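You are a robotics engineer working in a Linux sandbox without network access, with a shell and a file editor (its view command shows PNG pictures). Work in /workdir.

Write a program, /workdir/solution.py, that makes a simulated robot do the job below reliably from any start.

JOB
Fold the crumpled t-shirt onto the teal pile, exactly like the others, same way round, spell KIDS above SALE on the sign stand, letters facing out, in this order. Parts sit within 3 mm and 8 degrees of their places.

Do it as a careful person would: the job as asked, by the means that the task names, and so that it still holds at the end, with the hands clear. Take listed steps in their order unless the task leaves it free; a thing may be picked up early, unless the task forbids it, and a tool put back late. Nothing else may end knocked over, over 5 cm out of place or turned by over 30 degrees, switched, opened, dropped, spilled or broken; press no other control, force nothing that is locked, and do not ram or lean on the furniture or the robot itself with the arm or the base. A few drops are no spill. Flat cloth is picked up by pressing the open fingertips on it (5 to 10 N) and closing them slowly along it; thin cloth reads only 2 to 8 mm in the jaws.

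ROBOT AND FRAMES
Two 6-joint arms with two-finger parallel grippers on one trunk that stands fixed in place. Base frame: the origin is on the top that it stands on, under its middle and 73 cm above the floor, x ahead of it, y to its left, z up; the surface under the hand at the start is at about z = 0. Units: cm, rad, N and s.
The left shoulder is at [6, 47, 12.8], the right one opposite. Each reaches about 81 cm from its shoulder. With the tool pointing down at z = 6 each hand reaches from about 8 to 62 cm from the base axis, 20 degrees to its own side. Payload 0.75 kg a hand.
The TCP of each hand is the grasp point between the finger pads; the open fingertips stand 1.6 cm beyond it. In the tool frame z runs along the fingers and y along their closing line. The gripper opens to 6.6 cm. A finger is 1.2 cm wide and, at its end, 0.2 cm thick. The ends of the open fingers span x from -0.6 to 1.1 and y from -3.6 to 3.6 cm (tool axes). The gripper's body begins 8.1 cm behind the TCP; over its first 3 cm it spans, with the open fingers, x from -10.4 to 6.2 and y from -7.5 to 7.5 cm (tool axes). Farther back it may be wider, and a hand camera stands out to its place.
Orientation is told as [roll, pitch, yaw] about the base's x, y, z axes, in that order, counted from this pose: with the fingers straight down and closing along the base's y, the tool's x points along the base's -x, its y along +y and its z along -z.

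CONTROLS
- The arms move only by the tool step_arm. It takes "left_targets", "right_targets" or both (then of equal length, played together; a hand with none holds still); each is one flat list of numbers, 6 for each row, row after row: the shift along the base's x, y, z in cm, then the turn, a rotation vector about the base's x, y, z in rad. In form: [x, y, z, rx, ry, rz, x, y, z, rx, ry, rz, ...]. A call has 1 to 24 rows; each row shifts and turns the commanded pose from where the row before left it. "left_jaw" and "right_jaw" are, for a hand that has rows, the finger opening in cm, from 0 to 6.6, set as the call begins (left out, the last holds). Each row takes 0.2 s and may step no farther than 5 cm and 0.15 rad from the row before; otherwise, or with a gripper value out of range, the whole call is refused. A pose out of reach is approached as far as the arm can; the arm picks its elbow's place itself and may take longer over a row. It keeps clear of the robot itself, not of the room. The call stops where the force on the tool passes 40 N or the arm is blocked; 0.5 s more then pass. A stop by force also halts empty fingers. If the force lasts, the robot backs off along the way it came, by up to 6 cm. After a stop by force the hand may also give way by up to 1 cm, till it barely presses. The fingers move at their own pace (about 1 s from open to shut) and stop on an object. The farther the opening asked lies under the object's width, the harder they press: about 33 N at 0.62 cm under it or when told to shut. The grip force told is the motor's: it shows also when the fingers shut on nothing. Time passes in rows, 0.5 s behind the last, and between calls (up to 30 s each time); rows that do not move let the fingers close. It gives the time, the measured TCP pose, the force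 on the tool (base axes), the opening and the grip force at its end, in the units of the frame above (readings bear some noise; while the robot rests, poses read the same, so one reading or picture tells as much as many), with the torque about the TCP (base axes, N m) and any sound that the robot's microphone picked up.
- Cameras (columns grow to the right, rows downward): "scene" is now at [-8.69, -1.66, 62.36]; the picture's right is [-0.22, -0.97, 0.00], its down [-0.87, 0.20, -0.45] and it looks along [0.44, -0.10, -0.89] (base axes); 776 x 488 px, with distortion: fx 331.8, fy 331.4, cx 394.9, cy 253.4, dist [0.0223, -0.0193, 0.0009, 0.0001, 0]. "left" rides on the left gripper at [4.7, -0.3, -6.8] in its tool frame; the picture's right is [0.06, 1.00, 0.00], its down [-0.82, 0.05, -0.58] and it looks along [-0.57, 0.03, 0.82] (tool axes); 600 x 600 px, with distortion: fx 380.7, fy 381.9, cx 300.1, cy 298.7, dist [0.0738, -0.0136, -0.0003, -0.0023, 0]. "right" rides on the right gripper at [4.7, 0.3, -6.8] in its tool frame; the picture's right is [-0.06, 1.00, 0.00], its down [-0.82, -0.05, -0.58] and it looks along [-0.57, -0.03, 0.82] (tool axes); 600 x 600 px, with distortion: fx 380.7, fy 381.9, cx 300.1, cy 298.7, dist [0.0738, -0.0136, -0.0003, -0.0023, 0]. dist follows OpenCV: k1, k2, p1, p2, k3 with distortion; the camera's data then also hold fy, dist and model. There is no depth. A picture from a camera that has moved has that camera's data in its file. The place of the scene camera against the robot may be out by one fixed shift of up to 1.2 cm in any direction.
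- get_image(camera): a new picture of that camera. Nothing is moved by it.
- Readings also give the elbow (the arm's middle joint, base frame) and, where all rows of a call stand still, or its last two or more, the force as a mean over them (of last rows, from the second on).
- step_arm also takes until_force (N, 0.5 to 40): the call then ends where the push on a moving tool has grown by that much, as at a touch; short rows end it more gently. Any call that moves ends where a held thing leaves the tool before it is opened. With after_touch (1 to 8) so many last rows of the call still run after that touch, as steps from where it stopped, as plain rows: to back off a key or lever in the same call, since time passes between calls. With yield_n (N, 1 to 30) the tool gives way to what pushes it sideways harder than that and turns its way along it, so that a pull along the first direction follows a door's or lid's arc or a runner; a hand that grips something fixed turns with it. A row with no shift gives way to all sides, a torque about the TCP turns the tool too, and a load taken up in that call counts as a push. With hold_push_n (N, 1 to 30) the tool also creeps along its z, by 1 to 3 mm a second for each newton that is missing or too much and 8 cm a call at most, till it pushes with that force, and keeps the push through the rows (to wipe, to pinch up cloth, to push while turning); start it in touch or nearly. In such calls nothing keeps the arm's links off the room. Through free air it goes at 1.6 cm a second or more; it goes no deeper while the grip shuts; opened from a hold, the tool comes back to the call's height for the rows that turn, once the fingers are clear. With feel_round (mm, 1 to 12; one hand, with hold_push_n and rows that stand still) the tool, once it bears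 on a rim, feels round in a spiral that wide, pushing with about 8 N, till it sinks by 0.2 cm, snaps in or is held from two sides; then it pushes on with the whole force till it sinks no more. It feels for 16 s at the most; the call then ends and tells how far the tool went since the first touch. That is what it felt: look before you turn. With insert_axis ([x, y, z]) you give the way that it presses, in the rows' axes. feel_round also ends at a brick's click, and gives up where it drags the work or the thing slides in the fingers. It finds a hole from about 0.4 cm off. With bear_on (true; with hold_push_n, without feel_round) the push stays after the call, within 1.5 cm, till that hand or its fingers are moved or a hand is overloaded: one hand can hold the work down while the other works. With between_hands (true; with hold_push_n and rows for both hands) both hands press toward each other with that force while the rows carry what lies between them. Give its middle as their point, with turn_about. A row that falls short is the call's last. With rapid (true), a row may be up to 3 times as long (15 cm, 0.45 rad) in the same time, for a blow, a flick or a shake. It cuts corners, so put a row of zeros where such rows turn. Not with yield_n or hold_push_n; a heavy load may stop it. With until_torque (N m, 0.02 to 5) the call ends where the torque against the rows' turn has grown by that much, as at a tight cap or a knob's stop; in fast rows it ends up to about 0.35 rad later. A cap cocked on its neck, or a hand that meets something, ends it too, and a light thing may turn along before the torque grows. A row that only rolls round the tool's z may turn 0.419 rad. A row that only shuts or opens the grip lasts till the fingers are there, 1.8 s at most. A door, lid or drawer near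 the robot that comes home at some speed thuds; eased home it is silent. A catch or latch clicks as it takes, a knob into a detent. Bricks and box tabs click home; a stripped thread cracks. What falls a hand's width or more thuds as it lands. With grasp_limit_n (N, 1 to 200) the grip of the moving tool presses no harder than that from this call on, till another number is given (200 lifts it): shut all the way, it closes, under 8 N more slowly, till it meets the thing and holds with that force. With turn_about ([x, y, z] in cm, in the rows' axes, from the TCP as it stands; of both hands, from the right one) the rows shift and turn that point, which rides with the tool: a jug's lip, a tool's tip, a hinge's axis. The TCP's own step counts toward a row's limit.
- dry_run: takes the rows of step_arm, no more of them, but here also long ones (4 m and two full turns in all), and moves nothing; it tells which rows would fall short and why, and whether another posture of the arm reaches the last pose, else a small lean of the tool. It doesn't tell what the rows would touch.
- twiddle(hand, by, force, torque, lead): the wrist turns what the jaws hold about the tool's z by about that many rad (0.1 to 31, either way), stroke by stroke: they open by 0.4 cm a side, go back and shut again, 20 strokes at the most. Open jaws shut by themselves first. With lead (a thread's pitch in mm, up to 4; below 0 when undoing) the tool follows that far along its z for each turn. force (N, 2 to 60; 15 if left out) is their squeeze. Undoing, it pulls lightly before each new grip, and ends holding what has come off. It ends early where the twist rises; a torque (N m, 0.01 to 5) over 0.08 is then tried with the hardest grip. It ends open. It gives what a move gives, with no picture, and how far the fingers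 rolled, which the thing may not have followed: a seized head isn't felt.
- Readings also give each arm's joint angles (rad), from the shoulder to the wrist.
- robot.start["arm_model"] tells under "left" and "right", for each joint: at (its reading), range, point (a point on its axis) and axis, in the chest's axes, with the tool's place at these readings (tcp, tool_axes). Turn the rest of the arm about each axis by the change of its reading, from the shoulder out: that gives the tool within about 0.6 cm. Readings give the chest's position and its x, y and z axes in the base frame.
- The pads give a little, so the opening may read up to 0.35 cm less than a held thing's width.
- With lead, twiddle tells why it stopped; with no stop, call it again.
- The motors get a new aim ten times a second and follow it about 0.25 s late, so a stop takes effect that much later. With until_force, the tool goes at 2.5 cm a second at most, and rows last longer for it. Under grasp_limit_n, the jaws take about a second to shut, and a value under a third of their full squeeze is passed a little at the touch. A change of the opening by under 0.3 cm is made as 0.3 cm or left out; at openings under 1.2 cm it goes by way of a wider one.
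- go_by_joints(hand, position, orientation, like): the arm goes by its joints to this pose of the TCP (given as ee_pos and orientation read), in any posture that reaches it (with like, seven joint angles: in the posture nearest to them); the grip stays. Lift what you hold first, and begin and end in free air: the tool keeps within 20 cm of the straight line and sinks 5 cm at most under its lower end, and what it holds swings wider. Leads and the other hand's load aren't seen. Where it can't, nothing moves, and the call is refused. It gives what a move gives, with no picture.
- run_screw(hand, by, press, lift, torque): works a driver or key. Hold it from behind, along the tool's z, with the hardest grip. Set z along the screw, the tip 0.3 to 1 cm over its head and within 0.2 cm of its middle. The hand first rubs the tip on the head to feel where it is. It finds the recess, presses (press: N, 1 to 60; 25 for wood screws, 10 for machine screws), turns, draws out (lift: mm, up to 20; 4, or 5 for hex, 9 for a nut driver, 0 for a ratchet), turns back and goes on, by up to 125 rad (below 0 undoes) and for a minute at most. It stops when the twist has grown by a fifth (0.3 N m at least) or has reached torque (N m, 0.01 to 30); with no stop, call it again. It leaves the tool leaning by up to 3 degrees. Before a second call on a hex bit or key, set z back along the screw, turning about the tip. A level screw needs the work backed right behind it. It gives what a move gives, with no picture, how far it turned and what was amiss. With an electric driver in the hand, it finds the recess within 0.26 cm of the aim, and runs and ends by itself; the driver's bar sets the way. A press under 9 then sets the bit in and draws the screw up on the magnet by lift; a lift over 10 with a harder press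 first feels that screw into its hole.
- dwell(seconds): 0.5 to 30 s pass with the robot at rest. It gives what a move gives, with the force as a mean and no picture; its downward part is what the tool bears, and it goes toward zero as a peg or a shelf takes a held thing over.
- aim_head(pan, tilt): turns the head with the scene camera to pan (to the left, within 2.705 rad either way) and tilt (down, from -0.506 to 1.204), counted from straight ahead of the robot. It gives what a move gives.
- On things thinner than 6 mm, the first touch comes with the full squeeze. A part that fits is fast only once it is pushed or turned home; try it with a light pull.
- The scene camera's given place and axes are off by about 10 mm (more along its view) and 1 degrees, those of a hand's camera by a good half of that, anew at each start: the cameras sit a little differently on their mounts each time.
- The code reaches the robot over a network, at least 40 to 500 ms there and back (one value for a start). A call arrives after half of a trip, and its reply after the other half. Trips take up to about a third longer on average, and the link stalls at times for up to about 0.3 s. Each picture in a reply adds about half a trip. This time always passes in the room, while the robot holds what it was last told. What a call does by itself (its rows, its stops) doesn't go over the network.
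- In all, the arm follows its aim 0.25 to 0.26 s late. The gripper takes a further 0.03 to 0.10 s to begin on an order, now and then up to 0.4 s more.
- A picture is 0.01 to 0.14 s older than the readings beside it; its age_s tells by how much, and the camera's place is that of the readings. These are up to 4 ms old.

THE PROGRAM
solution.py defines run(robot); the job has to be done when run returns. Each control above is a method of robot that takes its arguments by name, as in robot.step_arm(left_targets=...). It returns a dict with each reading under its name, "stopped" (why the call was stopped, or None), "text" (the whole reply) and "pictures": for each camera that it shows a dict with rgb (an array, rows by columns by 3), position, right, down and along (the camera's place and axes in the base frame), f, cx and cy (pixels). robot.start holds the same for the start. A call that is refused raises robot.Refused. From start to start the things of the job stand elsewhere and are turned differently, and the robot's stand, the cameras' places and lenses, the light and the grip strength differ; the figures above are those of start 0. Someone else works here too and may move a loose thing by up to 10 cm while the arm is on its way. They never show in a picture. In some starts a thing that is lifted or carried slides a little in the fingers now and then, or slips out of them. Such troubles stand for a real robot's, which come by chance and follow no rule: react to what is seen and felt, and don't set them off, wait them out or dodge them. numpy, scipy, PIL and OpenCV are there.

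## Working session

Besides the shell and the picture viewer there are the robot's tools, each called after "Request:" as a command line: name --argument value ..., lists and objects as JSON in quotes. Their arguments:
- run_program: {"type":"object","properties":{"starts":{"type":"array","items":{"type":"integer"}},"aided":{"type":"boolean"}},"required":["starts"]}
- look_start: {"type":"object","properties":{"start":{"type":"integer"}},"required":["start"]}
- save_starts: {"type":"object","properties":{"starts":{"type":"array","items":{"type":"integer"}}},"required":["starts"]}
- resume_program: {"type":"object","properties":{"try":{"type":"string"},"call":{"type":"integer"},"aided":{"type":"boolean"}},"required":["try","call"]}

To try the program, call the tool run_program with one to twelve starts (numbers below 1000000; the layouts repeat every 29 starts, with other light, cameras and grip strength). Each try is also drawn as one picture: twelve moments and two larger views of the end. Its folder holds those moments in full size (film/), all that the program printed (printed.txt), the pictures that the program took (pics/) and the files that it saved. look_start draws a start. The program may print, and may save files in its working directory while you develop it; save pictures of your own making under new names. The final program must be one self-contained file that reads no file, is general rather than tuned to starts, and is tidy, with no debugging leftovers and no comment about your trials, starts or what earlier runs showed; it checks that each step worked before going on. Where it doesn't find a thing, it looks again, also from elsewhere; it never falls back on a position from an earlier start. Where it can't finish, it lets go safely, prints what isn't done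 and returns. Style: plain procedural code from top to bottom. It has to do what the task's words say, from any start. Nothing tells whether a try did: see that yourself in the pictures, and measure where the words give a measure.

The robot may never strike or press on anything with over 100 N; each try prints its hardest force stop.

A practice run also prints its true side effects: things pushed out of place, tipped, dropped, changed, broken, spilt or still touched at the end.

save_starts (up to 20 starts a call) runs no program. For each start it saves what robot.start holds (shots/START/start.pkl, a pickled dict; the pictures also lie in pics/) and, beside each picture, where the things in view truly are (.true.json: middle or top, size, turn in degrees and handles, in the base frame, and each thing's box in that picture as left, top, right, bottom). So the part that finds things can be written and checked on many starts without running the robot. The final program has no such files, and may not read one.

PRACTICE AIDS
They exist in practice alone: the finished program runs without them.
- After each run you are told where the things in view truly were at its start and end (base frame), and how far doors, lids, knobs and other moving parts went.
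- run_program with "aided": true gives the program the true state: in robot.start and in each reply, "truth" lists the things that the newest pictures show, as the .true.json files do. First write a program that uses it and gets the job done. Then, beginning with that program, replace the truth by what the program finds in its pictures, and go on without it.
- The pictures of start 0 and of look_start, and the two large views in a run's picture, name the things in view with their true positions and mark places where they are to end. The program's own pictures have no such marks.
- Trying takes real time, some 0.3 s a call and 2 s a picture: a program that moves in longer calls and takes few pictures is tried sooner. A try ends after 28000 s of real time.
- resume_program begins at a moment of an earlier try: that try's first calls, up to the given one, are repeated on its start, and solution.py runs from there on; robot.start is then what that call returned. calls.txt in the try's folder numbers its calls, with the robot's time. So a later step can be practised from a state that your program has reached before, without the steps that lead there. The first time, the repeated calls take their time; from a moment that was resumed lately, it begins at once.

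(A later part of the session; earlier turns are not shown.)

```bash
cd /workdir && cat src/e_spread.py
```

```text
# ---------------------------------------------------------------- handling cloth

MAT = level_grid((2, 66), (-36, 38), .3, .25)
BODY = 31.3


def shirt_cells():
    """The points of the table that the shirt covers, as the head sees it."""
    view = look('scene')
    pile = cover(view, [placed(corners(PILE[0]) * 1.15, S['pile'])])
    mask = cv2.medianBlur(np.uint8(teal(*tinted(view, MAT)) & (sample(view, MAT, pile) < .5)), 3)
    parts = blobs(cv2.morphologyEx(mask, cv2.MORPH_CLOSE, np.ones((5, 5))), 800)
    if not parts:
        raise Trouble('the shirt is not in sight')
    return MAT[binary_fill_holes(parts[0]), :2]


def curtain(x, half, heights):
    """An upright grid across the lane, for looking at hanging cloth."""
    return np.roll(level_grid((S['lane'] - half, S['lane'] + half), heights, x, .25), 1, -1)


def print_shows(grid):
    red, green, blue = tinted(look('scene'), grid)
    cloth = solid_part(teal(red, green, blue), 5)
    return np.count_nonzero(cloth & (red > .85 * green) & (green > .25)) > 130


def own_cells(cells, frame):
    return turned(cells - frame[:2], -frame[3])


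def outline(own, side, x, reach=1.):
    """How far the cloth stands out to one side, at a place along it."""
    return np.max(side * own[abs(own[:, 0] - x) < reach, 1], initial=0)


def tip_toward(cells, way, size=3.):
    """The middle of the bit of cloth that stands out farthest along a bearing."""
    tip = cells[(cells @ unit(way)).argmax()]
    return cells[norm(cells - tip) < size].mean(0)


def over_spot(hand, spot, height):
    """The pose that points at a spot on the table, leaning only so that both fingertips still touch."""
    leans = spot[4:] + np.outer(sorted(np.linspace(-.9, .9, 37), key=abs), unit(spot[3]))
    lean = leans[within_reach(hand, spot[:3] + [0, 0, height], leans).argmax()]
    fingers = pointing(lean)
    return np.r_[spot[:3] + fingers * height / fingers[2], spot[3], lean]


def off_the_tray(spot, jaw):
    """The spot, moved to the left where a fingertip would come down on the tray."""
    least = S['tray'][:, 1].max() + 1.4 + jaw / 2 * abs(np.cos(spot[3]))
    return np.r_[spot[0], max(spot[1], least), spot[2:]] if spot[0] > S['tray'][:, 0].min() - 3.5 else spot


def nip(spots, attempt, jaw=5.5, above=10, slides=None):
    """Presses the open fingertips on the cloth and closes them along it. Gives the hands that have no hold."""
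    hands = list(spots)
    lows = {h: over_spot(h, off_the_tray(spots[h], jaw), 3.4) for h in hands}
    follow({h: [lows[h] + [0, 0, above - 3.4, 0, 0, 0]] for h in hands}, jaw=jaw)
    follow({h: [lows[h]] for h in hands}, step=2.5)
    if S['reading']['stopped']:
        return hands
    settle(hands, tries=1)
    push = min(4 + 1.5 * attempt, 8)
    hold(hands, 6, hold_push_n=push)
    show('down', *hands) #dbg
    slides = {h: np.r_[slides[h] if slides else (0, 0), 0, 0, 0, 0] for h in hands}
    send({h: np.outer([.4, .3, .3, 0, 0], slides[h]) for h in hands}, 0, hold_push_n=push)
    S['aim'].update({h: measured(h) - [0, 0, .5, 0, 0, 0] for h in hands})
    show('nip', *hands) #dbg
    return [h for h in hands if width(h) < .12]


def carry(ways, **options):
    """Moves hands that hold cloth."""
    follow(ways, **options)
    if S['reading']['stopped'] or min(width(h) for h in ways) < .07:
        raise Trouble('the cloth has slipped')


def let_go(hands, jaw=5.5):
    hold(hands, 1, jaw)
    follow({h: [S['aim'][h] + [0, 0, max(0, 16 - S['aim'][h][2]), 0, 0, 0]] for h in hands})
    park(hands)


def drop():
    """Puts down whatever cloth the hands still hold, and takes them away."""
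    for hand in HANDS:
        if .07 < width(hand) < 2 and S['aim'][hand][2] > 12:
            move(hand, (32, S['lane'] + 11 * SIDE[hand], 12, azimuth(hand, (32, 0))))
    let_go(HANDS)


def abreast(points, apart, inward=0):
    """Ways for both hands' fingertips, side by side, through points given by x and z, or also by y and a turn."""
    ways = {h: [] for h in HANDS}
    for point, h in itertools.product(points, HANDS):
        x, z, y, turn = (*point, S['lane'], 0)[:4]
        outward = SIDE[h] * unit(PI / 2 + turn)
        ways[h].append(tip_at(h, (*(outward * apart / 2 + (x, y)), z, turn, *(-inward * outward))))
    return ways


def stretch(x, z, apart, most):
    """Draws the hands apart till the cloth no longer sags between them. Gives their distance."""
    for _ in range(3):
        carry(abreast([(x, z)], apart))
        middle = (fingertip(LEFT) + fingertip(RIGHT)) / 2
        grid = curtain(middle[0], apart / 4, (middle[2] - 20, middle[2]))
        cloth = cv2.medianBlur(np.uint8(teal(*tinted(look('scene'), grid))), 5)
        sag = middle[2] - np.percentile((cloth * grid[..., 2]).max(1), 20)
        slack = min(most, np.hypot(apart, 2 * sag)) - apart
        print('sag', apart, norm(fingertip(LEFT) - fingertip(RIGHT)), sag, slack) #dbg
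        apart += slack
        if slack < 1.2:
            break
    return apart


# ---------------------------------------------------------------- spreading the shirt

def take_tip(hand, choose, above=10):
    """Nips the place that is chosen from the shirt's outline."""
    for attempt in range(4):
        cells = shirt_cells()
        spot = choose(cells, 3. + attempt)
        inward = bearing(cells[norm(cells - spot) < 8].mean(0) - spot)
        roll = azimuth(hand, spot) + np.clip(roll_for(hand, spot, inward) - azimuth(hand, spot), -.4 * attempt, .4 * attempt)
        lean = .04 * attempt * unit(roll + PI / 2) * np.sign(np.sin(inward - roll))
        if not nip({hand: np.r_[spot, 0, roll, lean]}, attempt, above=above):
            return
        let_go([hand])
    raise Trouble('the cloth cannot be picked up')


def trail(hand):
    """Hangs the shirt from one hand and draws it out. Gives the chooser of the tip that hung lowest."""
    side = SIDE[hand]
    end = 26 if hand == LEFT else S['lane'] - 25
    carry({hand: [(*S['aim'][hand][:2], 14), (38, 3 * side, 53, -.9 * side), (26, end - 12 * side, 27, -1.1 * side), (18, end, 14, -1.1 * side)]})
    grip = S['aim'][hand][:2]
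    return lambda cells, size: tip_toward(cells, bearing(cells[norm(cells - grip).argmax()] - grip), size)


def take_far_apart():
    """From any heap: takes the shirt by two tips that lie far apart."""
    hand = LEFT
    take_tip(hand, lambda cells, size: tip_toward(cells, 2.4, size), above=14)
    for turn in range(4):
        choose = trail(hand)
        keep = turn > 0 and norm(choose(shirt_cells(), 3) - S['aim'][hand][:2]) > 25
        if not keep:
            let_go([hand])
        hand = OTHER[hand]
        take_tip(hand, choose)
        if keep:
            return
    raise Trouble('the shirt does not hang out')


def take_sleeves():
    for hand in HANDS:
        take_tip(hand, lambda cells, size: tip_toward(cells[cells[:, 0] < 38], SIDE[hand] * PI / 2, size))


def change_hands():
    """Puts the held tips down one beyond the other and takes each with the other hand, which turns the shirt round."""
    carry(abreast([(23, 13), (32, 27, S['lane'] + 6, -PI / 4), (35.5, 22, 11, -PI / 2), (35.5, 2.2, -6, -PI / 2)], 26))
    tips = {OTHER[h]: fingertip(h)[:2] for h in HANDS}
    let_go(HANDS)
    for hand in (RIGHT, LEFT):
        take_tip(hand, lambda cells, size: tip_toward(cells[norm(cells - tips[hand]).argsort()[:1200]], -PI / 2, size))
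    carry({h: [(*S['aim'][h][:2], 13), (37 - 10 * SIDE[h], S['lane'] + 11 * SIDE[h], 26)] for h in HANDS})


def lay_toward():
    """Hangs the shirt between the hands and draws it onto the table. Gives their distance, and whether the print went under."""
    apart = np.clip(norm(fingertip(LEFT) - fingertip(RIGHT)), 20, 43)
    rise(HANDS, 13)
    apart = stretch(40, 40, apart, 45)
    face_down = print_shows(curtain(40, 14, (14, 42)))
    carry(abreast([(54, 40), (49, 30), (20, 2.2)], apart, .5), step=4)
    print('laid', apart, face_down) #dbg
    return apart, face_down


def find_hem(cells):
    """The middle and the outward bearing of the hem, if it lies open at the far side."""
    found = []
    for way in np.radians(np.arange(-36, 37, 2)):
        own = turned(cells, -way)
        edge = np.percentile(own[:, 0], 99)
        strip = own[own[:, 0] > edge - 17, 1]
        middle = np.median(strip)
        filled = np.sign(BODY / 2 - abs(strip - middle)).sum() / (16 * 17 * BODY)
        found.append((filled, turned([edge + .3, middle], way), way))
    filled, middle, way = max(found, key=lambda hem: hem[0])
    print('hem', middle, way, filled) #dbg
    return (middle, way) if filled > .945 else None


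def bare_hem():
    """Changes the holds on the shirt till it lies on its front with the hem open, and lets go."""
    changes = []
    for _ in range(8):
        apart, face_down = lay_toward()
        cells = shirt_cells()
        if not find_hem(cells):
            # Held across from a sleeve to the hem, the hand nearer to the far tip has the hem; held along one side, the other.
            hand = LEFT if (tip_toward(cells, 0)[1] > S['lane']) == (apart > 36) else RIGHT
            hand = OTHER[hand] if changes[-2:] == [hand, hand] else hand
            changes.append(hand)
            let_go([hand])
            take_tip(hand, lambda cells, size: tip_toward(cells[cells[:, 0] > cells[:, 0].max() - 7], .6 * SIDE[hand], size))
        elif face_down:
            return let_go(HANDS)
        else:
            changes = []
            change_hands()
    raise Trouble('the hem does not come to lie open')


def hem_corners(cells, middle, way, attempt):
    """The spots at which to nip the hem's corners."""
    ends = cells[norm(cells - middle) < 21]
    spots, inset = {}, 1.15 + .15 * attempt
    for h in HANDS:
        outward, sideways = unit(way), SIDE[h] * unit(way + PI / 2)
        near = cells[norm(cells - ends[(ends @ (outward + sideways)).argmax()]) < 5]
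        spot = outward * (np.percentile(near @ outward, 85) - inset) + sideways * (np.percentile(near @ sideways, 85) - inset)
        spots[h] = np.r_[spot, 0, way, -(.03 + .015 * attempt) * sideways]
    return spots


def lay_by_hem():
    """Hangs the shirt by its hem's corners and draws it out away from the robot, still held."""
    for attempt in range(4):
        cells = shirt_cells()
        hem = find_hem(cells)
        if not hem:
            raise Trouble('the hem does not lie open')
        if not nip(hem_corners(cells, *hem, attempt), attempt + 1, 4.5):
            break
        let_go(HANDS, 4)
    else:
        raise Trouble('the hem cannot be picked up')
    middle, way = hem
    x, y = middle - 6 * unit(way)
    carry(abreast([(x, 13, y, way), (36, 31, S['lane'], way / 2)], 26.5))
    apart = stretch(34, 45.5, 26.5, 30) + .7
    carry(abreast([(11, 46)], apart))
    carry(abreast([(17, 41), (44, 10), (51, 4), (56.5, 1.6)], apart), step=4.9)


def neck_of(own):
    """The two points of the neck, on cloth that lies along its frame's x."""
    return np.array([tip_toward(own[abs(own[:, 1] - 5.5 * side) < 4], PI, 1) - [.5, 0] for side in (1, -1)])


def spread_pose():
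    """The frame, from the neck toward the hem, and the length of a shirt that lies spread with its hem held; None if it does not."""
    cells = shirt_cells()
    frame = upright(*(fingertip(LEFT) + fingertip(RIGHT))[:2] / 2 + [1.2, 0], 0, 0)
    own, xs = own_cells(cells, frame), np.arange(-22, -4.)
    slope, offset = np.polyfit(xs, [(outline(own, 1, x) - outline(own, -1, x)) / 2 for x in xs], 1)
    hem = shifted(frame, [0, offset, 0], slope)
    tips = neck_of(own_cells(cells, hem))
    neck = placed([*tips.mean(0), 0], hem)
    frame, length = upright(*neck, bearing(hem[:3] - neck)), norm(hem[:3] - neck)
    own = own_cells(cells, frame)
    body = min(outline(own, side, x) for side in (1, -1) for x in np.arange(8, length - 5))
    sleeves = [outline(own, side, 14) for side in (1, -1)]
    print('pose', frame[:4], 'length', length, 'body', body, 'sleeves', *sleeves, 'tips', *tips) #dbg
    if abs(frame[3]) < .2 and 41 < length < 46 and body > 13.5 and min(sleeves) > 16.8 and np.ptp(tips[:, 0]) < 2.5 and not print_shows(MAT):
        return frame, length


def spread_shirt():
    """Gets the shirt lying flat on its front, with its hem away from the robot and in both hands."""
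    take = take_far_apart
    for _ in range(8):
        try:
            take()
            bare_hem()
            lay_by_hem()
            found = spread_pose()
            if found:
                return found
            let_go(HANDS, 4)
            take = take_sleeves
        except Trouble as trouble:
            print(trouble)
            drop()
            take = take_far_apart
    raise Trouble('the shirt cannot be spread')
```

```bash
cd /workdir && cat src/f_fold.py src/z_run.py dev/z.py dev/u.py dev/shim.py dev/d2.py dev/u2.py dev/st7.py
```

```text
# ---------------------------------------------------------------- folding the shirt

HALF = 8.45
SUN = np.array([-3.6, 0, 0])


def in_frame(frame, hand, x, y, z, roll=0, lean=0):
    """A hand's pose on its own side of a frame's x axis, rolled and leaning toward that axis."""
    side = SIDE[hand]
    return np.r_[placed([x, side * y, z], frame), frame[3] - side * roll, turned([0, -side * lean], frame[3])]


def mirrored(frame, points):
    return {h: [tip_at(h, in_frame(frame, h, *point)) for point in points] for h in HANDS}


def fold_hem_corners(frame):
    """Brings the held corners of the hem in toward the middle, and lets go."""
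    ways = {}
    for h in HANDS:
        x, y, _ = abs(local(fingertip(h), frame))
        radius, roll = y - HALF + .4, -SIDE[h] * (S['aim'][h][3] - frame[3])
        ways[h] = [tip_at(h, in_frame(frame, h, x - t / 6, y - radius * (1 - np.cos(t)), 2 + .85 * radius * np.sin(t), roll, min(.65, t / 3)))
                   for t in np.arange(1, 7) * PI / 6]
    carry(ways, step=2.5)
    settle(HANDS, tries=1)
    show('over', *HANDS) #dbg
    hold(HANDS, 1, 1.8)
    rise(HANDS, 8, step=2)
    let_go(HANDS, 3)


def fold_sleeve(hand, frame):
    """Takes a sleeve by its outer edge and lays it across the back."""
    side = SIDE[hand]
    inward = turned([0, -side], frame[3])
    for attempt in range(4):
        start = outline(own_cells(shirt_cells(), frame), side, 14) - 2.4 - .2 * attempt
        if not nip({hand: in_frame(frame, hand, 14, start + 2, 0, 0, .05 + .04 * attempt)}, attempt, 4, 8, {hand: 2 * inward}):
            break
        let_go([hand])
    else:
        raise Trouble('the sleeve cannot be picked up')
    radius = start - HALF
    arc = [in_frame(frame, hand, 14, start - radius * (1 - np.cos(t)), .4 + t / 2.5 + radius * np.sin(t)) - [0, 0, 0, 0, t / 6.5, 0]
           for t in np.arange(1, 9) * PI / 8]
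    carry({hand: [tip_at(hand, pose) for pose in arc]}, step=3)
    settle([hand], .4, 1)
    for _ in range(2):
        own = own_cells(shirt_cells(), frame)
        excess = np.mean([outline(own, side, x) for x in range(8, 17)]) - HALF
        print('excess', hand, excess) #dbg
        if excess < .3:
            break
        carry({hand: [S['aim'][hand] + np.r_[min(1.7 * excess, 4) * inward, 0, 0, 0, 0]]}, step=1.5)
    show('over', hand) #dbg
    hold([hand], 1, 1.6)
    move(hand, S['aim'][hand] + np.r_[1.5 * inward, 4, 0, 0, 0], step=1.5)
    let_go([hand], 3)


def fold_strip(frame, length):
    """Folds both sides onto the back. Gives the frame of the strip."""
    fold_hem_corners(frame)
    for hand in HANDS:
        fold_sleeve(hand, frame)
    cells = shirt_cells()
    own = own_cells(cells, frame)
    hem = placed([length, (outline(own, 1, length - 4) - outline(own, -1, length - 4)) / 2, 0], frame)
    neck = placed([*neck_of(own).mean(0), 0], frame)
    frame, length = upright(*neck, bearing(hem - neck)), norm(hem - neck) - .5
    edges = [outline(own_cells(cells, frame), side, x, 2) for side in (1, -1) for x in np.arange(4, length - 4, 4)]
    print('strip', frame[:4], length, np.round(edges, 1)) #dbg
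    if min(edges) < 6.3 or max(edges) > 11.2:
        raise Trouble('the sides are not folded straight')
    return frame


def nip_sides(cells, frame, x, roll, least):
    """Takes both side edges with all that lies under them. Gives the frame between the hands and half their distance."""
    edges = {h: outline(own_cells(cells, frame), SIDE[h], x, 1.5) for h in HANDS}
    follow(mirrored(frame, [(x + 4 * np.sign(roll), 14, 13, roll, .3)]))
    hands = HANDS
    for attempt in range(3):
        nip({h: in_frame(frame, h, x, edges[h] - 1.5, 0, roll, .2) for h in hands}, attempt, 5, 8,
            {h: turned([0, -SIDE[h] * min(1.8 + .4 * attempt, 2.5)], frame[3]) for h in hands})
        hands = [h for h in hands if width(h) < least]
        if not hands:
            ys = [local(fingertip(h), frame)[1] for h in HANDS]
            return shifted(frame, [0, np.mean(ys), 0]), (ys[0] - ys[1]) / 2
        hold(hands, 1, 3)
        follow({h: [in_frame(frame, h, x, edges[h] - .5, 8, roll, .2)] for h in hands}, step=2)
    raise Trouble('the folded edges cannot be picked up')


def release_sides(frame, x, half, z):
    send({h: in_frame(upright(0, 0, 0, frame[3]), h, 0, -.4, .5) * [1, 1, 1, 0, 0, 0] for h in HANDS}, 3.2)
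    hold(HANDS, 2)
    S['aim'].update({h: measured(h) for h in HANDS})
    follow(mirrored(frame, [(x, half + 3, z + 3.2, 0, .7), (x, 14, z + 10, 0, .6)]), step=2)
    park()


def far_end(cells, frame):
    own = own_cells(cells, frame)
    return np.percentile(own[abs(own[:, 1]) < 6, 0], 99)


def fold_across(frame):
    """Turns the collar's half over onto the hem's half, like a page."""
    cells, x = shirt_cells(), 4.2
    middle, half = nip_sides(cells, frame, x, PI, .2)
    carry(mirrored(middle, [(x + .8, half + .8, 2.8, PI - .4, .5), (x + 3.8, half + 1, 6, PI - 1.1, .75), (x + 9.8, half + 1, 11.5, PI / 2, .75)]), step=2.5)
    drift = np.clip(far_end(shirt_cells(), frame) - far_end(cells, frame), -4, 0)
    print('drift', drift) #dbg
    end = 48 + drift - x
    # The hands come down narrow, which keeps the sleeves in, and roll last, which lays the collar out.
    page = [(x + 18.5, 1, 17.5, PI / 2), (end - 9, -.5, 16, PI / 2), (end - 4, -1, 12.5, PI / 2), (end - 1.5, .3, 8, 1.4),
            (end - .3, 1.5, 4.5, 1.2), (end, 1.5, 3.8, .5), (end, 1.5, 3.2, -.1)]
    carry(mirrored(frame, [(along, half + wider, z, roll, .75) for along, wider, z, roll in page]), step=2.5)
    settle(HANDS, tries=1)
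    show('over', *HANDS) #dbg
    release_sides(frame, end, half + 1.5, 3.2)


def see_print(view, near, z):
    """The pose of a folded shirt, going by the sun and the white wave of its print."""
    grid = level_grid(near[0] + np.array([-13, 9]), near[1] + np.array([-11, 11]), z, .1)
    red, green, blue = tinted(view, grid)
    cloth = teal(red, green, blue)
    if cloth.mean() < .2:
        return None
    bright = solid_part(cloth, 15) & (green > 1.25 * np.median(green[cloth]))
    for sun in blobs(bright & (blue < .75 * green), 1200):
        middle = grid[sun].mean(0)
        for wave in blobs(bright & (blue > .85 * green) & (red > .7 * green) & (norm(grid - middle) < 8.5), 400):
            return shifted(upright(*middle[:2], 0, -np.polyfit(grid[wave, 1], grid[wave, 0], 1)[0]), -SUN)


def neat_bundle(cells, frame):
    """The frame at the middle of a neat bundle's fold, and how far its print lies to the left."""
    boxes = {turn: np.percentile(turned(cells, -turn), (2, 98), 0) for turn in frame[3] + np.arange(-.3, .3, .01)}
    turn = min(boxes, key=lambda turn: np.prod(np.diff(boxes[turn], axis=0)))
    bundle, size = upright(*turned(boxes[turn].mean(0), turn), 0, turn), np.diff(boxes[turn], axis=0)[0] / .96
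    own = own_cells(cells, bundle)
    edges = np.array([[outline(own, side, x, .5) for x in np.arange(-8, 8)] for side in (1, -1)])
    filled, stray = len(cells) / 16 / size.prod(), (edges.max(1) - np.median(edges, 1)).max()
    shown = see_print(look('scene'), bundle, 2)
    print('bundle', bundle[:4], size, filled, stray, shown is not None and local(shown[:3], bundle)[:2], shown is not None and shown[3] - turn) #dbg
    if shown is not None:
        along, beside, _ = local(placed(SUN, shown), bundle)
        print('sun', size[0] / 2 - along, beside) #dbg
        if 20.3 < size[0] < 25 and 16.8 < size[1] < 20.8 and filled > .9 and stray < 1.7 and abs(beside) < 1.6 and 10.8 < size[0] / 2 - along < 17:
            return shifted(bundle, [-size[0] / 2, 0, 0]), beside
    raise Trouble('the fold is not neat')


# ---------------------------------------------------------------- laying the shirt on the pile

def push_pile(hand, goal):
    """Slides the pile to the left or the right, with two fingertips at its lowest edge."""
    a, d = S['pile'][:2], goal[:2]
    side, run = np.sign(a[1] - d[1]), norm(d - a) / 3
    b, c = a - side * run * unit(S['pile'][3] / 2 + PI / 2), d + side * run * unit(goal[3] + PI / 2)
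    if run > 10:
        b[0] = max(b[0], STAND_ASIDE[0] + 19.3)
    track = [upright(*((1 - t) ** 3 * a + 3 * t * (1 - t) * ((1 - t) * b + t * c) + t ** 3 * d), 0,
                     bearing(side * ((1 - t) ** 2 * (b - a) + 2 * t * (1 - t) * (c - b) + t * t * (d - c))) + PI / 2) for t in np.linspace(0, 1, 13)]
    track = [pile for pile in track if hand == LEFT or pile[1] < 24]

    def beside(pile, y, z):
        return np.r_[placed([0, side * y, z], pile), pile[3] + side * PI / 2, turned([0, -side * .27], pile[3])]

    # The table ends close to the pile's left, so on that side its height is felt farther along.
    spot = track[9] if side > 0 else track[0]
    rise([hand], 18)
    move(hand, beside(spot, 13.5, 18), jaw=OPEN)
    move(hand, beside(spot, 13.5, 3.2), step=2.5)
    hold([hand], 8, hold_push_n=6)
    S['aim'][hand] = measured(hand) - [0, 0, .5, 0, 0, 0]
    z = min(measured(hand)[2], 2.4) + .65
    show('touch', hand) #dbg
    if side > 0:
        move(hand, beside(spot, 13.5, 14), beside(track[0], 13.5, 14))
    move(hand, beside(track[0], 13.5, z), step=2.5)
    settle([hand], .2)
    for pile in track:
        if not move(hand, beside(pile, 10.6, z), step=1.5):
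            z += .15
        show('leg', hand) #dbg
        S['aim'][hand][2] = measured(hand)[2]
    move(hand, S['aim'][hand] + [0, 3 * side, 1.5, 0, 0, 0], S['aim'][hand] + [0, 4 * side, 13, 0, 0, 0], step=2.5)
    park([hand])


def fetch_pile(fold):
    """Pushes the pile in front of the bundle's fold."""
    goal = shifted(fold, [-14, 0, 0])
    for _ in range(3):
        push_pile(LEFT, goal)
        shown = see_print(look('scene'), goal, PILE_TOP)
        S['pile'] = find(lambda view: see_pile(view, goal[1] + 3), 'the pile') if shown is None else shown
        print('pile', S['pile'][:4], 'goal', goal[:4]); truth('folded teal t-shirt') #dbg
        if abs(S['pile'][1] - goal[1]) < 3:
            return
    raise Trouble('the pile cannot be fetched')


def return_pile(home):
    """Pushes the pile back to where it stood, the right hand beginning and the left ending."""
    for _ in range(5):
        if abs(S['pile'][1] - home[1]) < 2.5:
            return
        push_pile(RIGHT if S['pile'][1] < 16 else LEFT, home - [0, .7, 0, 0, 0, 0])
        S['pile'] = find(lambda view: see_pile(view, 5, 6), 'the pile')
        print('pile', S['pile'][:4], 'home', home[:4]); truth('folded teal t-shirt') #dbg
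    raise Trouble('the pile cannot be pushed back')


def lay_on_pile(cells, fold, beside):
    """Takes the bundle by the ends of its fold and draws it up onto the pile, steering by its print."""
    middle, half = nip_sides(cells, fold, 2.1, 0, .35)
    half += 1.4
    pile = shifted(S['pile'], [0, local(middle[:3], fold)[1], 0])
    carry(mirrored(middle, [(3.1, half, 3.5, -.3, .5), (4.6, half, 8, -.8, .75), (3.6, half, 12.5, -.9, .75)]), step=2)
    carry(mirrored(pile, [(7, half, 13, -.9, .75), (0, half, 13, -.8, .75), (-3, half, 10.5, -.6, .75), (-4.8, half, 7.6, -.25, .75)]), step=2)
    grip = shifted(pile, [-4.8, 0, 0])
    for short, z, roll in ((1.5, 7, -.1), (0, 6.6, 0)):
        shown = see_print(look('scene'), S['pile'], z - .6)
        if shown is None:
            raise Trouble('the print does not show on the pile')
        goal = shifted(S['pile'], [1 + short, beside, 0])
        print('shown', local(shown[:3], goal)[:2], shown[3] - goal[3]) #dbg
        grip = shifted(goal, local(grip[:3], shown), np.clip(grip[3] - shown[3], -.25, .25))
        carry(mirrored(grip, [(0, half, z, roll, .75)]), step=1)
    show('laid', *HANDS) #dbg
    release_sides(grip, 0, half, 6.4)
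    shown = see_print(look('scene'), S['pile'], 6)
    print('shown', local(shown[:3], goal)[:2], shown[3] - goal[3]) #dbg
    if shown is None or norm((shown - goal)[:2]) > 2 or abs(shown[3] - goal[3]) > .16:
        raise Trouble('the shirt does not lie square on the pile')


def take_off_pile():
    """Gets a shirt that has gone wrong off the pile and onto the table beyond it."""
    beyond = shifted(S['pile'], [29, 0, 0])
    holders = [h for h in HANDS if .07 < width(h) < 2]
    hand = (holders + [LEFT])[0]
    hold([OTHER[hand]], 1, 4)
    rise(HANDS, 16, step=2)
    park([OTHER[hand]])
    if not holders:
        let_go([hand])
        grid = S['pile'][:3] + level_grid((18, 24), (-14, 14), 1, .5)
        if teal(*tinted(look('scene'), grid)).mean() > .3:
            return
        for attempt, y in enumerate((0, 4, -4)):
            if not nip({hand: shifted(S['pile'], [5, y, PILE_TOP + 1.5], -SIDE[hand] * PI / 4)}, attempt, above=14):
                break
            let_go([hand])
    move(hand, (*S['aim'][hand][:2], 40), (beyond[0] - 12, beyond[1], 42), (*beyond[:2], 8), step=3)
    let_go([hand])


def fold_shirt(home):
    """Folds the shirt on the table, and brings the pile to it for laying it on."""
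    for _ in range(4):
        try:
            frame = fold_strip(*spread_shirt())
            truth('teal t-shirt') #dbg
            fold_across(frame)
            truth('teal t-shirt') #dbg
            cells = shirt_cells()
            fold, beside = neat_bundle(cells, frame)
        except Trouble as trouble:
            print(trouble)
            drop()
            continue
        fetch_pile(fold)
        try:
            lay_on_pile(cells, fold, beside)
            truth('teal t-shirt', 'folded teal t-shirt') #dbg
            return return_pile(home)
        except Trouble as trouble:
            print(trouble)
            take_off_pile()
            return_pile(home)
    raise Trouble('the shirt is not folded onto the pile')


# ---------------------------------------------------------------- the job

def run(robot):
    S.update(robot=robot, reading=robot.start, aim={}, fix={}, set=0)
    S['aim'].update({h: measured(h) for h in HANDS})
    to_do = ['fold the shirt onto the pile', 'spell the sign', 'put the sign back and check it']
    try:
        calibrate()
        S['pile'] = pile_home = find(see_pile, 'the pile')
        S['tray'] = find(see_tray, 'the tray')
        S['lane'] = np.clip(S['tray'][:, 1].max() + 25, -4, 2.5)
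        stand_home = find(see_stand, 'the stand')
        print('pile', S['pile'], 'lane', S['lane'], 'stand', stand_home); dump(); S['until'] = UNTIL[0] #dbg
        carry_stand(STAND_ASIDE, (20, 23), 5.5)
        fold_shirt(pile_home)
        truth('teal t-shirt', 'folded teal t-shirt'); dump(); S['until'] = UNTIL[1] #dbg
        to_do.pop(0)
        spell()
        to_do.pop(0)
        read_sign(carry_stand(stand_home, STAND_AT_HAND[:2]))
        print('Done.')
    except Late: #dbg
        print('LATE') #dbg
    except (Trouble, robot.Refused) as trouble:
        print('Stopped: %s. Not done: %s.' % (trouble, ', '.join(to_do)))
        S['aim'].update({h: measured(h) for h in HANDS})
        drop()
    dump() #dbg


# ---------------------------------------------------------------- the job

def run(robot):
    S.update(robot=robot, reading=robot.start, aim={}, fix={}, set=0)
    S['aim'].update({h: measured(h) for h in HANDS})
    to_do = ['fold the shirt onto the pile', 'spell the sign', 'put the sign back and check it']
    try:
        calibrate()
        S['pile'] = pile_home = find(see_pile, 'the pile')
        S['tray'] = find(see_tray, 'the tray')
        S['lane'] = np.clip(S['tray'][:, 1].max() + 25, -4, 2.5)
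        stand_home = find(see_stand, 'the stand')
        print('pile', S['pile'], 'lane', S['lane'], 'stand', stand_home); dump(); S['until'] = UNTIL[0] #dbg
        carry_stand(STAND_ASIDE, (20, 23), 5.5)
        fold_shirt(pile_home)
        truth('teal t-shirt', 'folded teal t-shirt'); dump(); S['until'] = UNTIL[1] #dbg
        to_do.pop(0)
        spell()
        to_do.pop(0)
        read_sign(carry_stand(stand_home, STAND_AT_HAND[:2]))
        print('Done.')
    except Late: #dbg
        print('LATE') #dbg
    except (Trouble, robot.Refused) as trouble:
        print('Stopped: %s. Not done: %s.' % (trouble, ', '.join(to_do)))
        S['aim'].update({h: measured(h) for h in HANDS})
        drop()
    dump() #dbg
UNTIL = 720, 1050


import builtins, pickle, time
class Late(Exception): pass
def print(*a):
    with open('log.txt', 'a') as f:
        builtins.print('[%.0f]' % S['reading']['t'], *[np.round(x, 2).tolist() if isinstance(x, (np.ndarray, float, np.floating)) else x for x in a], file=f)
log = print
_send = send
def send(rows, jaw=None, **options):
    if S['reading']['t'] > S.get('until', 1e9):
        raise Late
    r = _send(rows, jaw, **options)
    extra = [l.split('can: ')[-1][:70] for l in r['text'].split('\n') if 'out of reach' in l or 'sound' in l]
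    if r['stopped'] and 'force' in r['stopped']:
        builtins.print(r['text'], file=open('stops.txt', 'a'))
    if r['stopped'] or extra:
        log('STOP', (r['stopped'] or '').replace('the force on the tool passed its limit', 'F').split('(the readings')[0], extra, *[measured(h) for h in rows])
    return r
def show(tag, *hs):
    r = S['reading']
    for h in hs:
        log(tag, h, measured(h), 'w', r[h + '_width'], 'F', r[h + '_wrist_force'], 'aim', S['aim'][h][:3])
def truth(*names):
    T = S['robot'].get_image(camera='scene').get('truth') or []
    for t in T:
        if t['name'] in names:
            log('TRUE', t['name'][:6], {k: v for k, v in t.items() if k not in ('name', 'size', 'box', 'foot_top_z')})
    return T
def init(robot):
    S.update(robot=robot, reading=robot.start, aim={}, fix={}, set=0)
    S['aim'].update({h: measured(h) for h in HANDS})
def dump(name='S.pkl'):
    pickle.dump({k: v for k, v in S.items() if k not in ('robot', 'reading', 'aim')}, open(name, 'wb'))

def where(tag, hand):
    T = S['robot'].get_image(camera='scene').get('truth') or []
    log(tag, measured(hand)[:3], [(t['name'][:3], np.round(np.mean(t['corners'], 0)[:2] if 'corners' in t else t['centre'][:2], 1).tolist(), t.get('top_z', t.get('yaw'))) for t in T if 'teal' in t['name']])

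def run(robot):
    init(robot)
    S.update(STATE)
    hand, side = RIGHT, -1
    def beside(pile, y, z, lean=.27):
        return np.r_[placed([0, side * y, z], pile), pile[3] + side * PI / 2, turned([0, -side * lean], pile[3])]
    pile = upright(27.25, -1.6, 0, -.07)
    rise([hand], 18)
    move(hand, beside(pile, 13.5, 18), jaw=OPEN)
    move(hand, beside(pile, 13.5, 2.7), step=2.5)
    settle([hand], .2)
    where('down', hand)
    for n, d in PUSHES:
        t = np.linspace(0, 1, n + 1)
        s = np.diff(t - np.sin(2 * PI * t) / (2 * PI) * .8) * d
        S['aim'][hand][2] = measured(hand)[2]
        send({hand: np.outer(s, [.07, 1, 0, 0, 0, 0])})
        where('n %d d %d' % (n, d), hand)
PUSHES = [(12, 25)]

import pickle
STATE = pickle.loads(b'\x80\x04\x95X\x02\x00\x00\x00\x00\x00\x00}\x94(\x8c\x03fix\x94}\x94(\x8c\x05scene\x94\x8c\x16numpy._core.multiarray\x94\x8c\x0c_reconstruct\x94\x93\x94\x8c\x05numpy\x94\x8c\x07ndarray\x94\x93\x94K\x00\x85\x94C\x01b\x94\x87\x94R\x94(K\x01K\x06\x85\x94h\x07\x8c\x05dtype\x94\x93\x94\x8c\x02f8\x94\x89\x88\x87\x94R\x94(K\x03\x8c\x01<\x94NNNJ\xff\xff\xff\xffJ\xff\xff\xff\xffK\x00t\x94b\x89C0\xe6\x01\xee\xea\xe8K\xd8\xbf\xeb.\xd7F\xf0\xc4\xc4\xbf\xfb!c\xedo\x80\xe4\xbf\xaf\xe6p\t;\xc5\x7f\xbfV4\x14\x01]\xa1\x84?"/<\x9a\xcb{`\xbf\x94t\x94b\x8c\x04left\x94h\x06h\tK\x00\x85\x94h\x0b\x87\x94R\x94(K\x01K\x06\x85\x94h\x13\x89C0\xec96\x1d\xb0\xa0\xbd\xbfT\x99\xcd\x87rW\xd5?\x15N\xbfwfu\xc9\xbf\xb7j\xf1\x8f\xf5\xc6@?\xf0O=\xe0\xd2\xad%?\xbf\xcfq\xa4\xaa\xe5h?\x94t\x94b\x8c\x05right\x94h\x06h\tK\x00\x85\x94h\x0b\x87\x94R\x94(K\x01K\x06\x85\x94h\x13\x89C0^|S\\\xf6\x84\xd5\xbf\x13D\xc5\'\xacG\xca?4\xdd&\xf9\xe0\x0e\xb9\xbfW\x16t\x8d\x02\x9c4?\xa2\xf3\x01\x16X4P?\x85M\xf4\x18\x83\x9e\x80\xbf\x94t\x94bu\x8c\x05table\x94h\x06h\tK\x00\x85\x94h\x0b\x87\x94R\x94(K\x01K\x03\x85\x94h\x10\x8c\x02f4\x94\x89\x88\x87\x94R\x94(K\x03h\x14NNNJ\xff\xff\xff\xffJ\xff\xff\xff\xffK\x00t\x94b\x89C\x0c\x00t0C\x00K(C\x00\x00\x1bC\x94t\x94b\x8c\x04tray\x94h\x06h\tK\x00\x85\x94h\x0b\x87\x94R\x94(K\x01K\x04K\x02\x86\x94h-\x89C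 \x00\x00\xecA\x00\x00T\xc2\x00\x00.B\x00\x00T\xc2\x00\x00.B\x00\x00\xfc\xc1\x00\x00\xecA\x00\x00\xfc\xc1\x94t\x94b\x8c\x04lane\x94h\x04\x8c\x06scalar\x94\x93\x94h\x10\x8c\x02f4\x94\x89\x88\x87\x94R\x94(K\x03h\x14NNNJ\xff\xff\xff\xffJ\xff\xff\xff\xffK\x00t\x94bC\x04\x00\x00\x80\xc0\x94\x86\x94R\x94u.')
```

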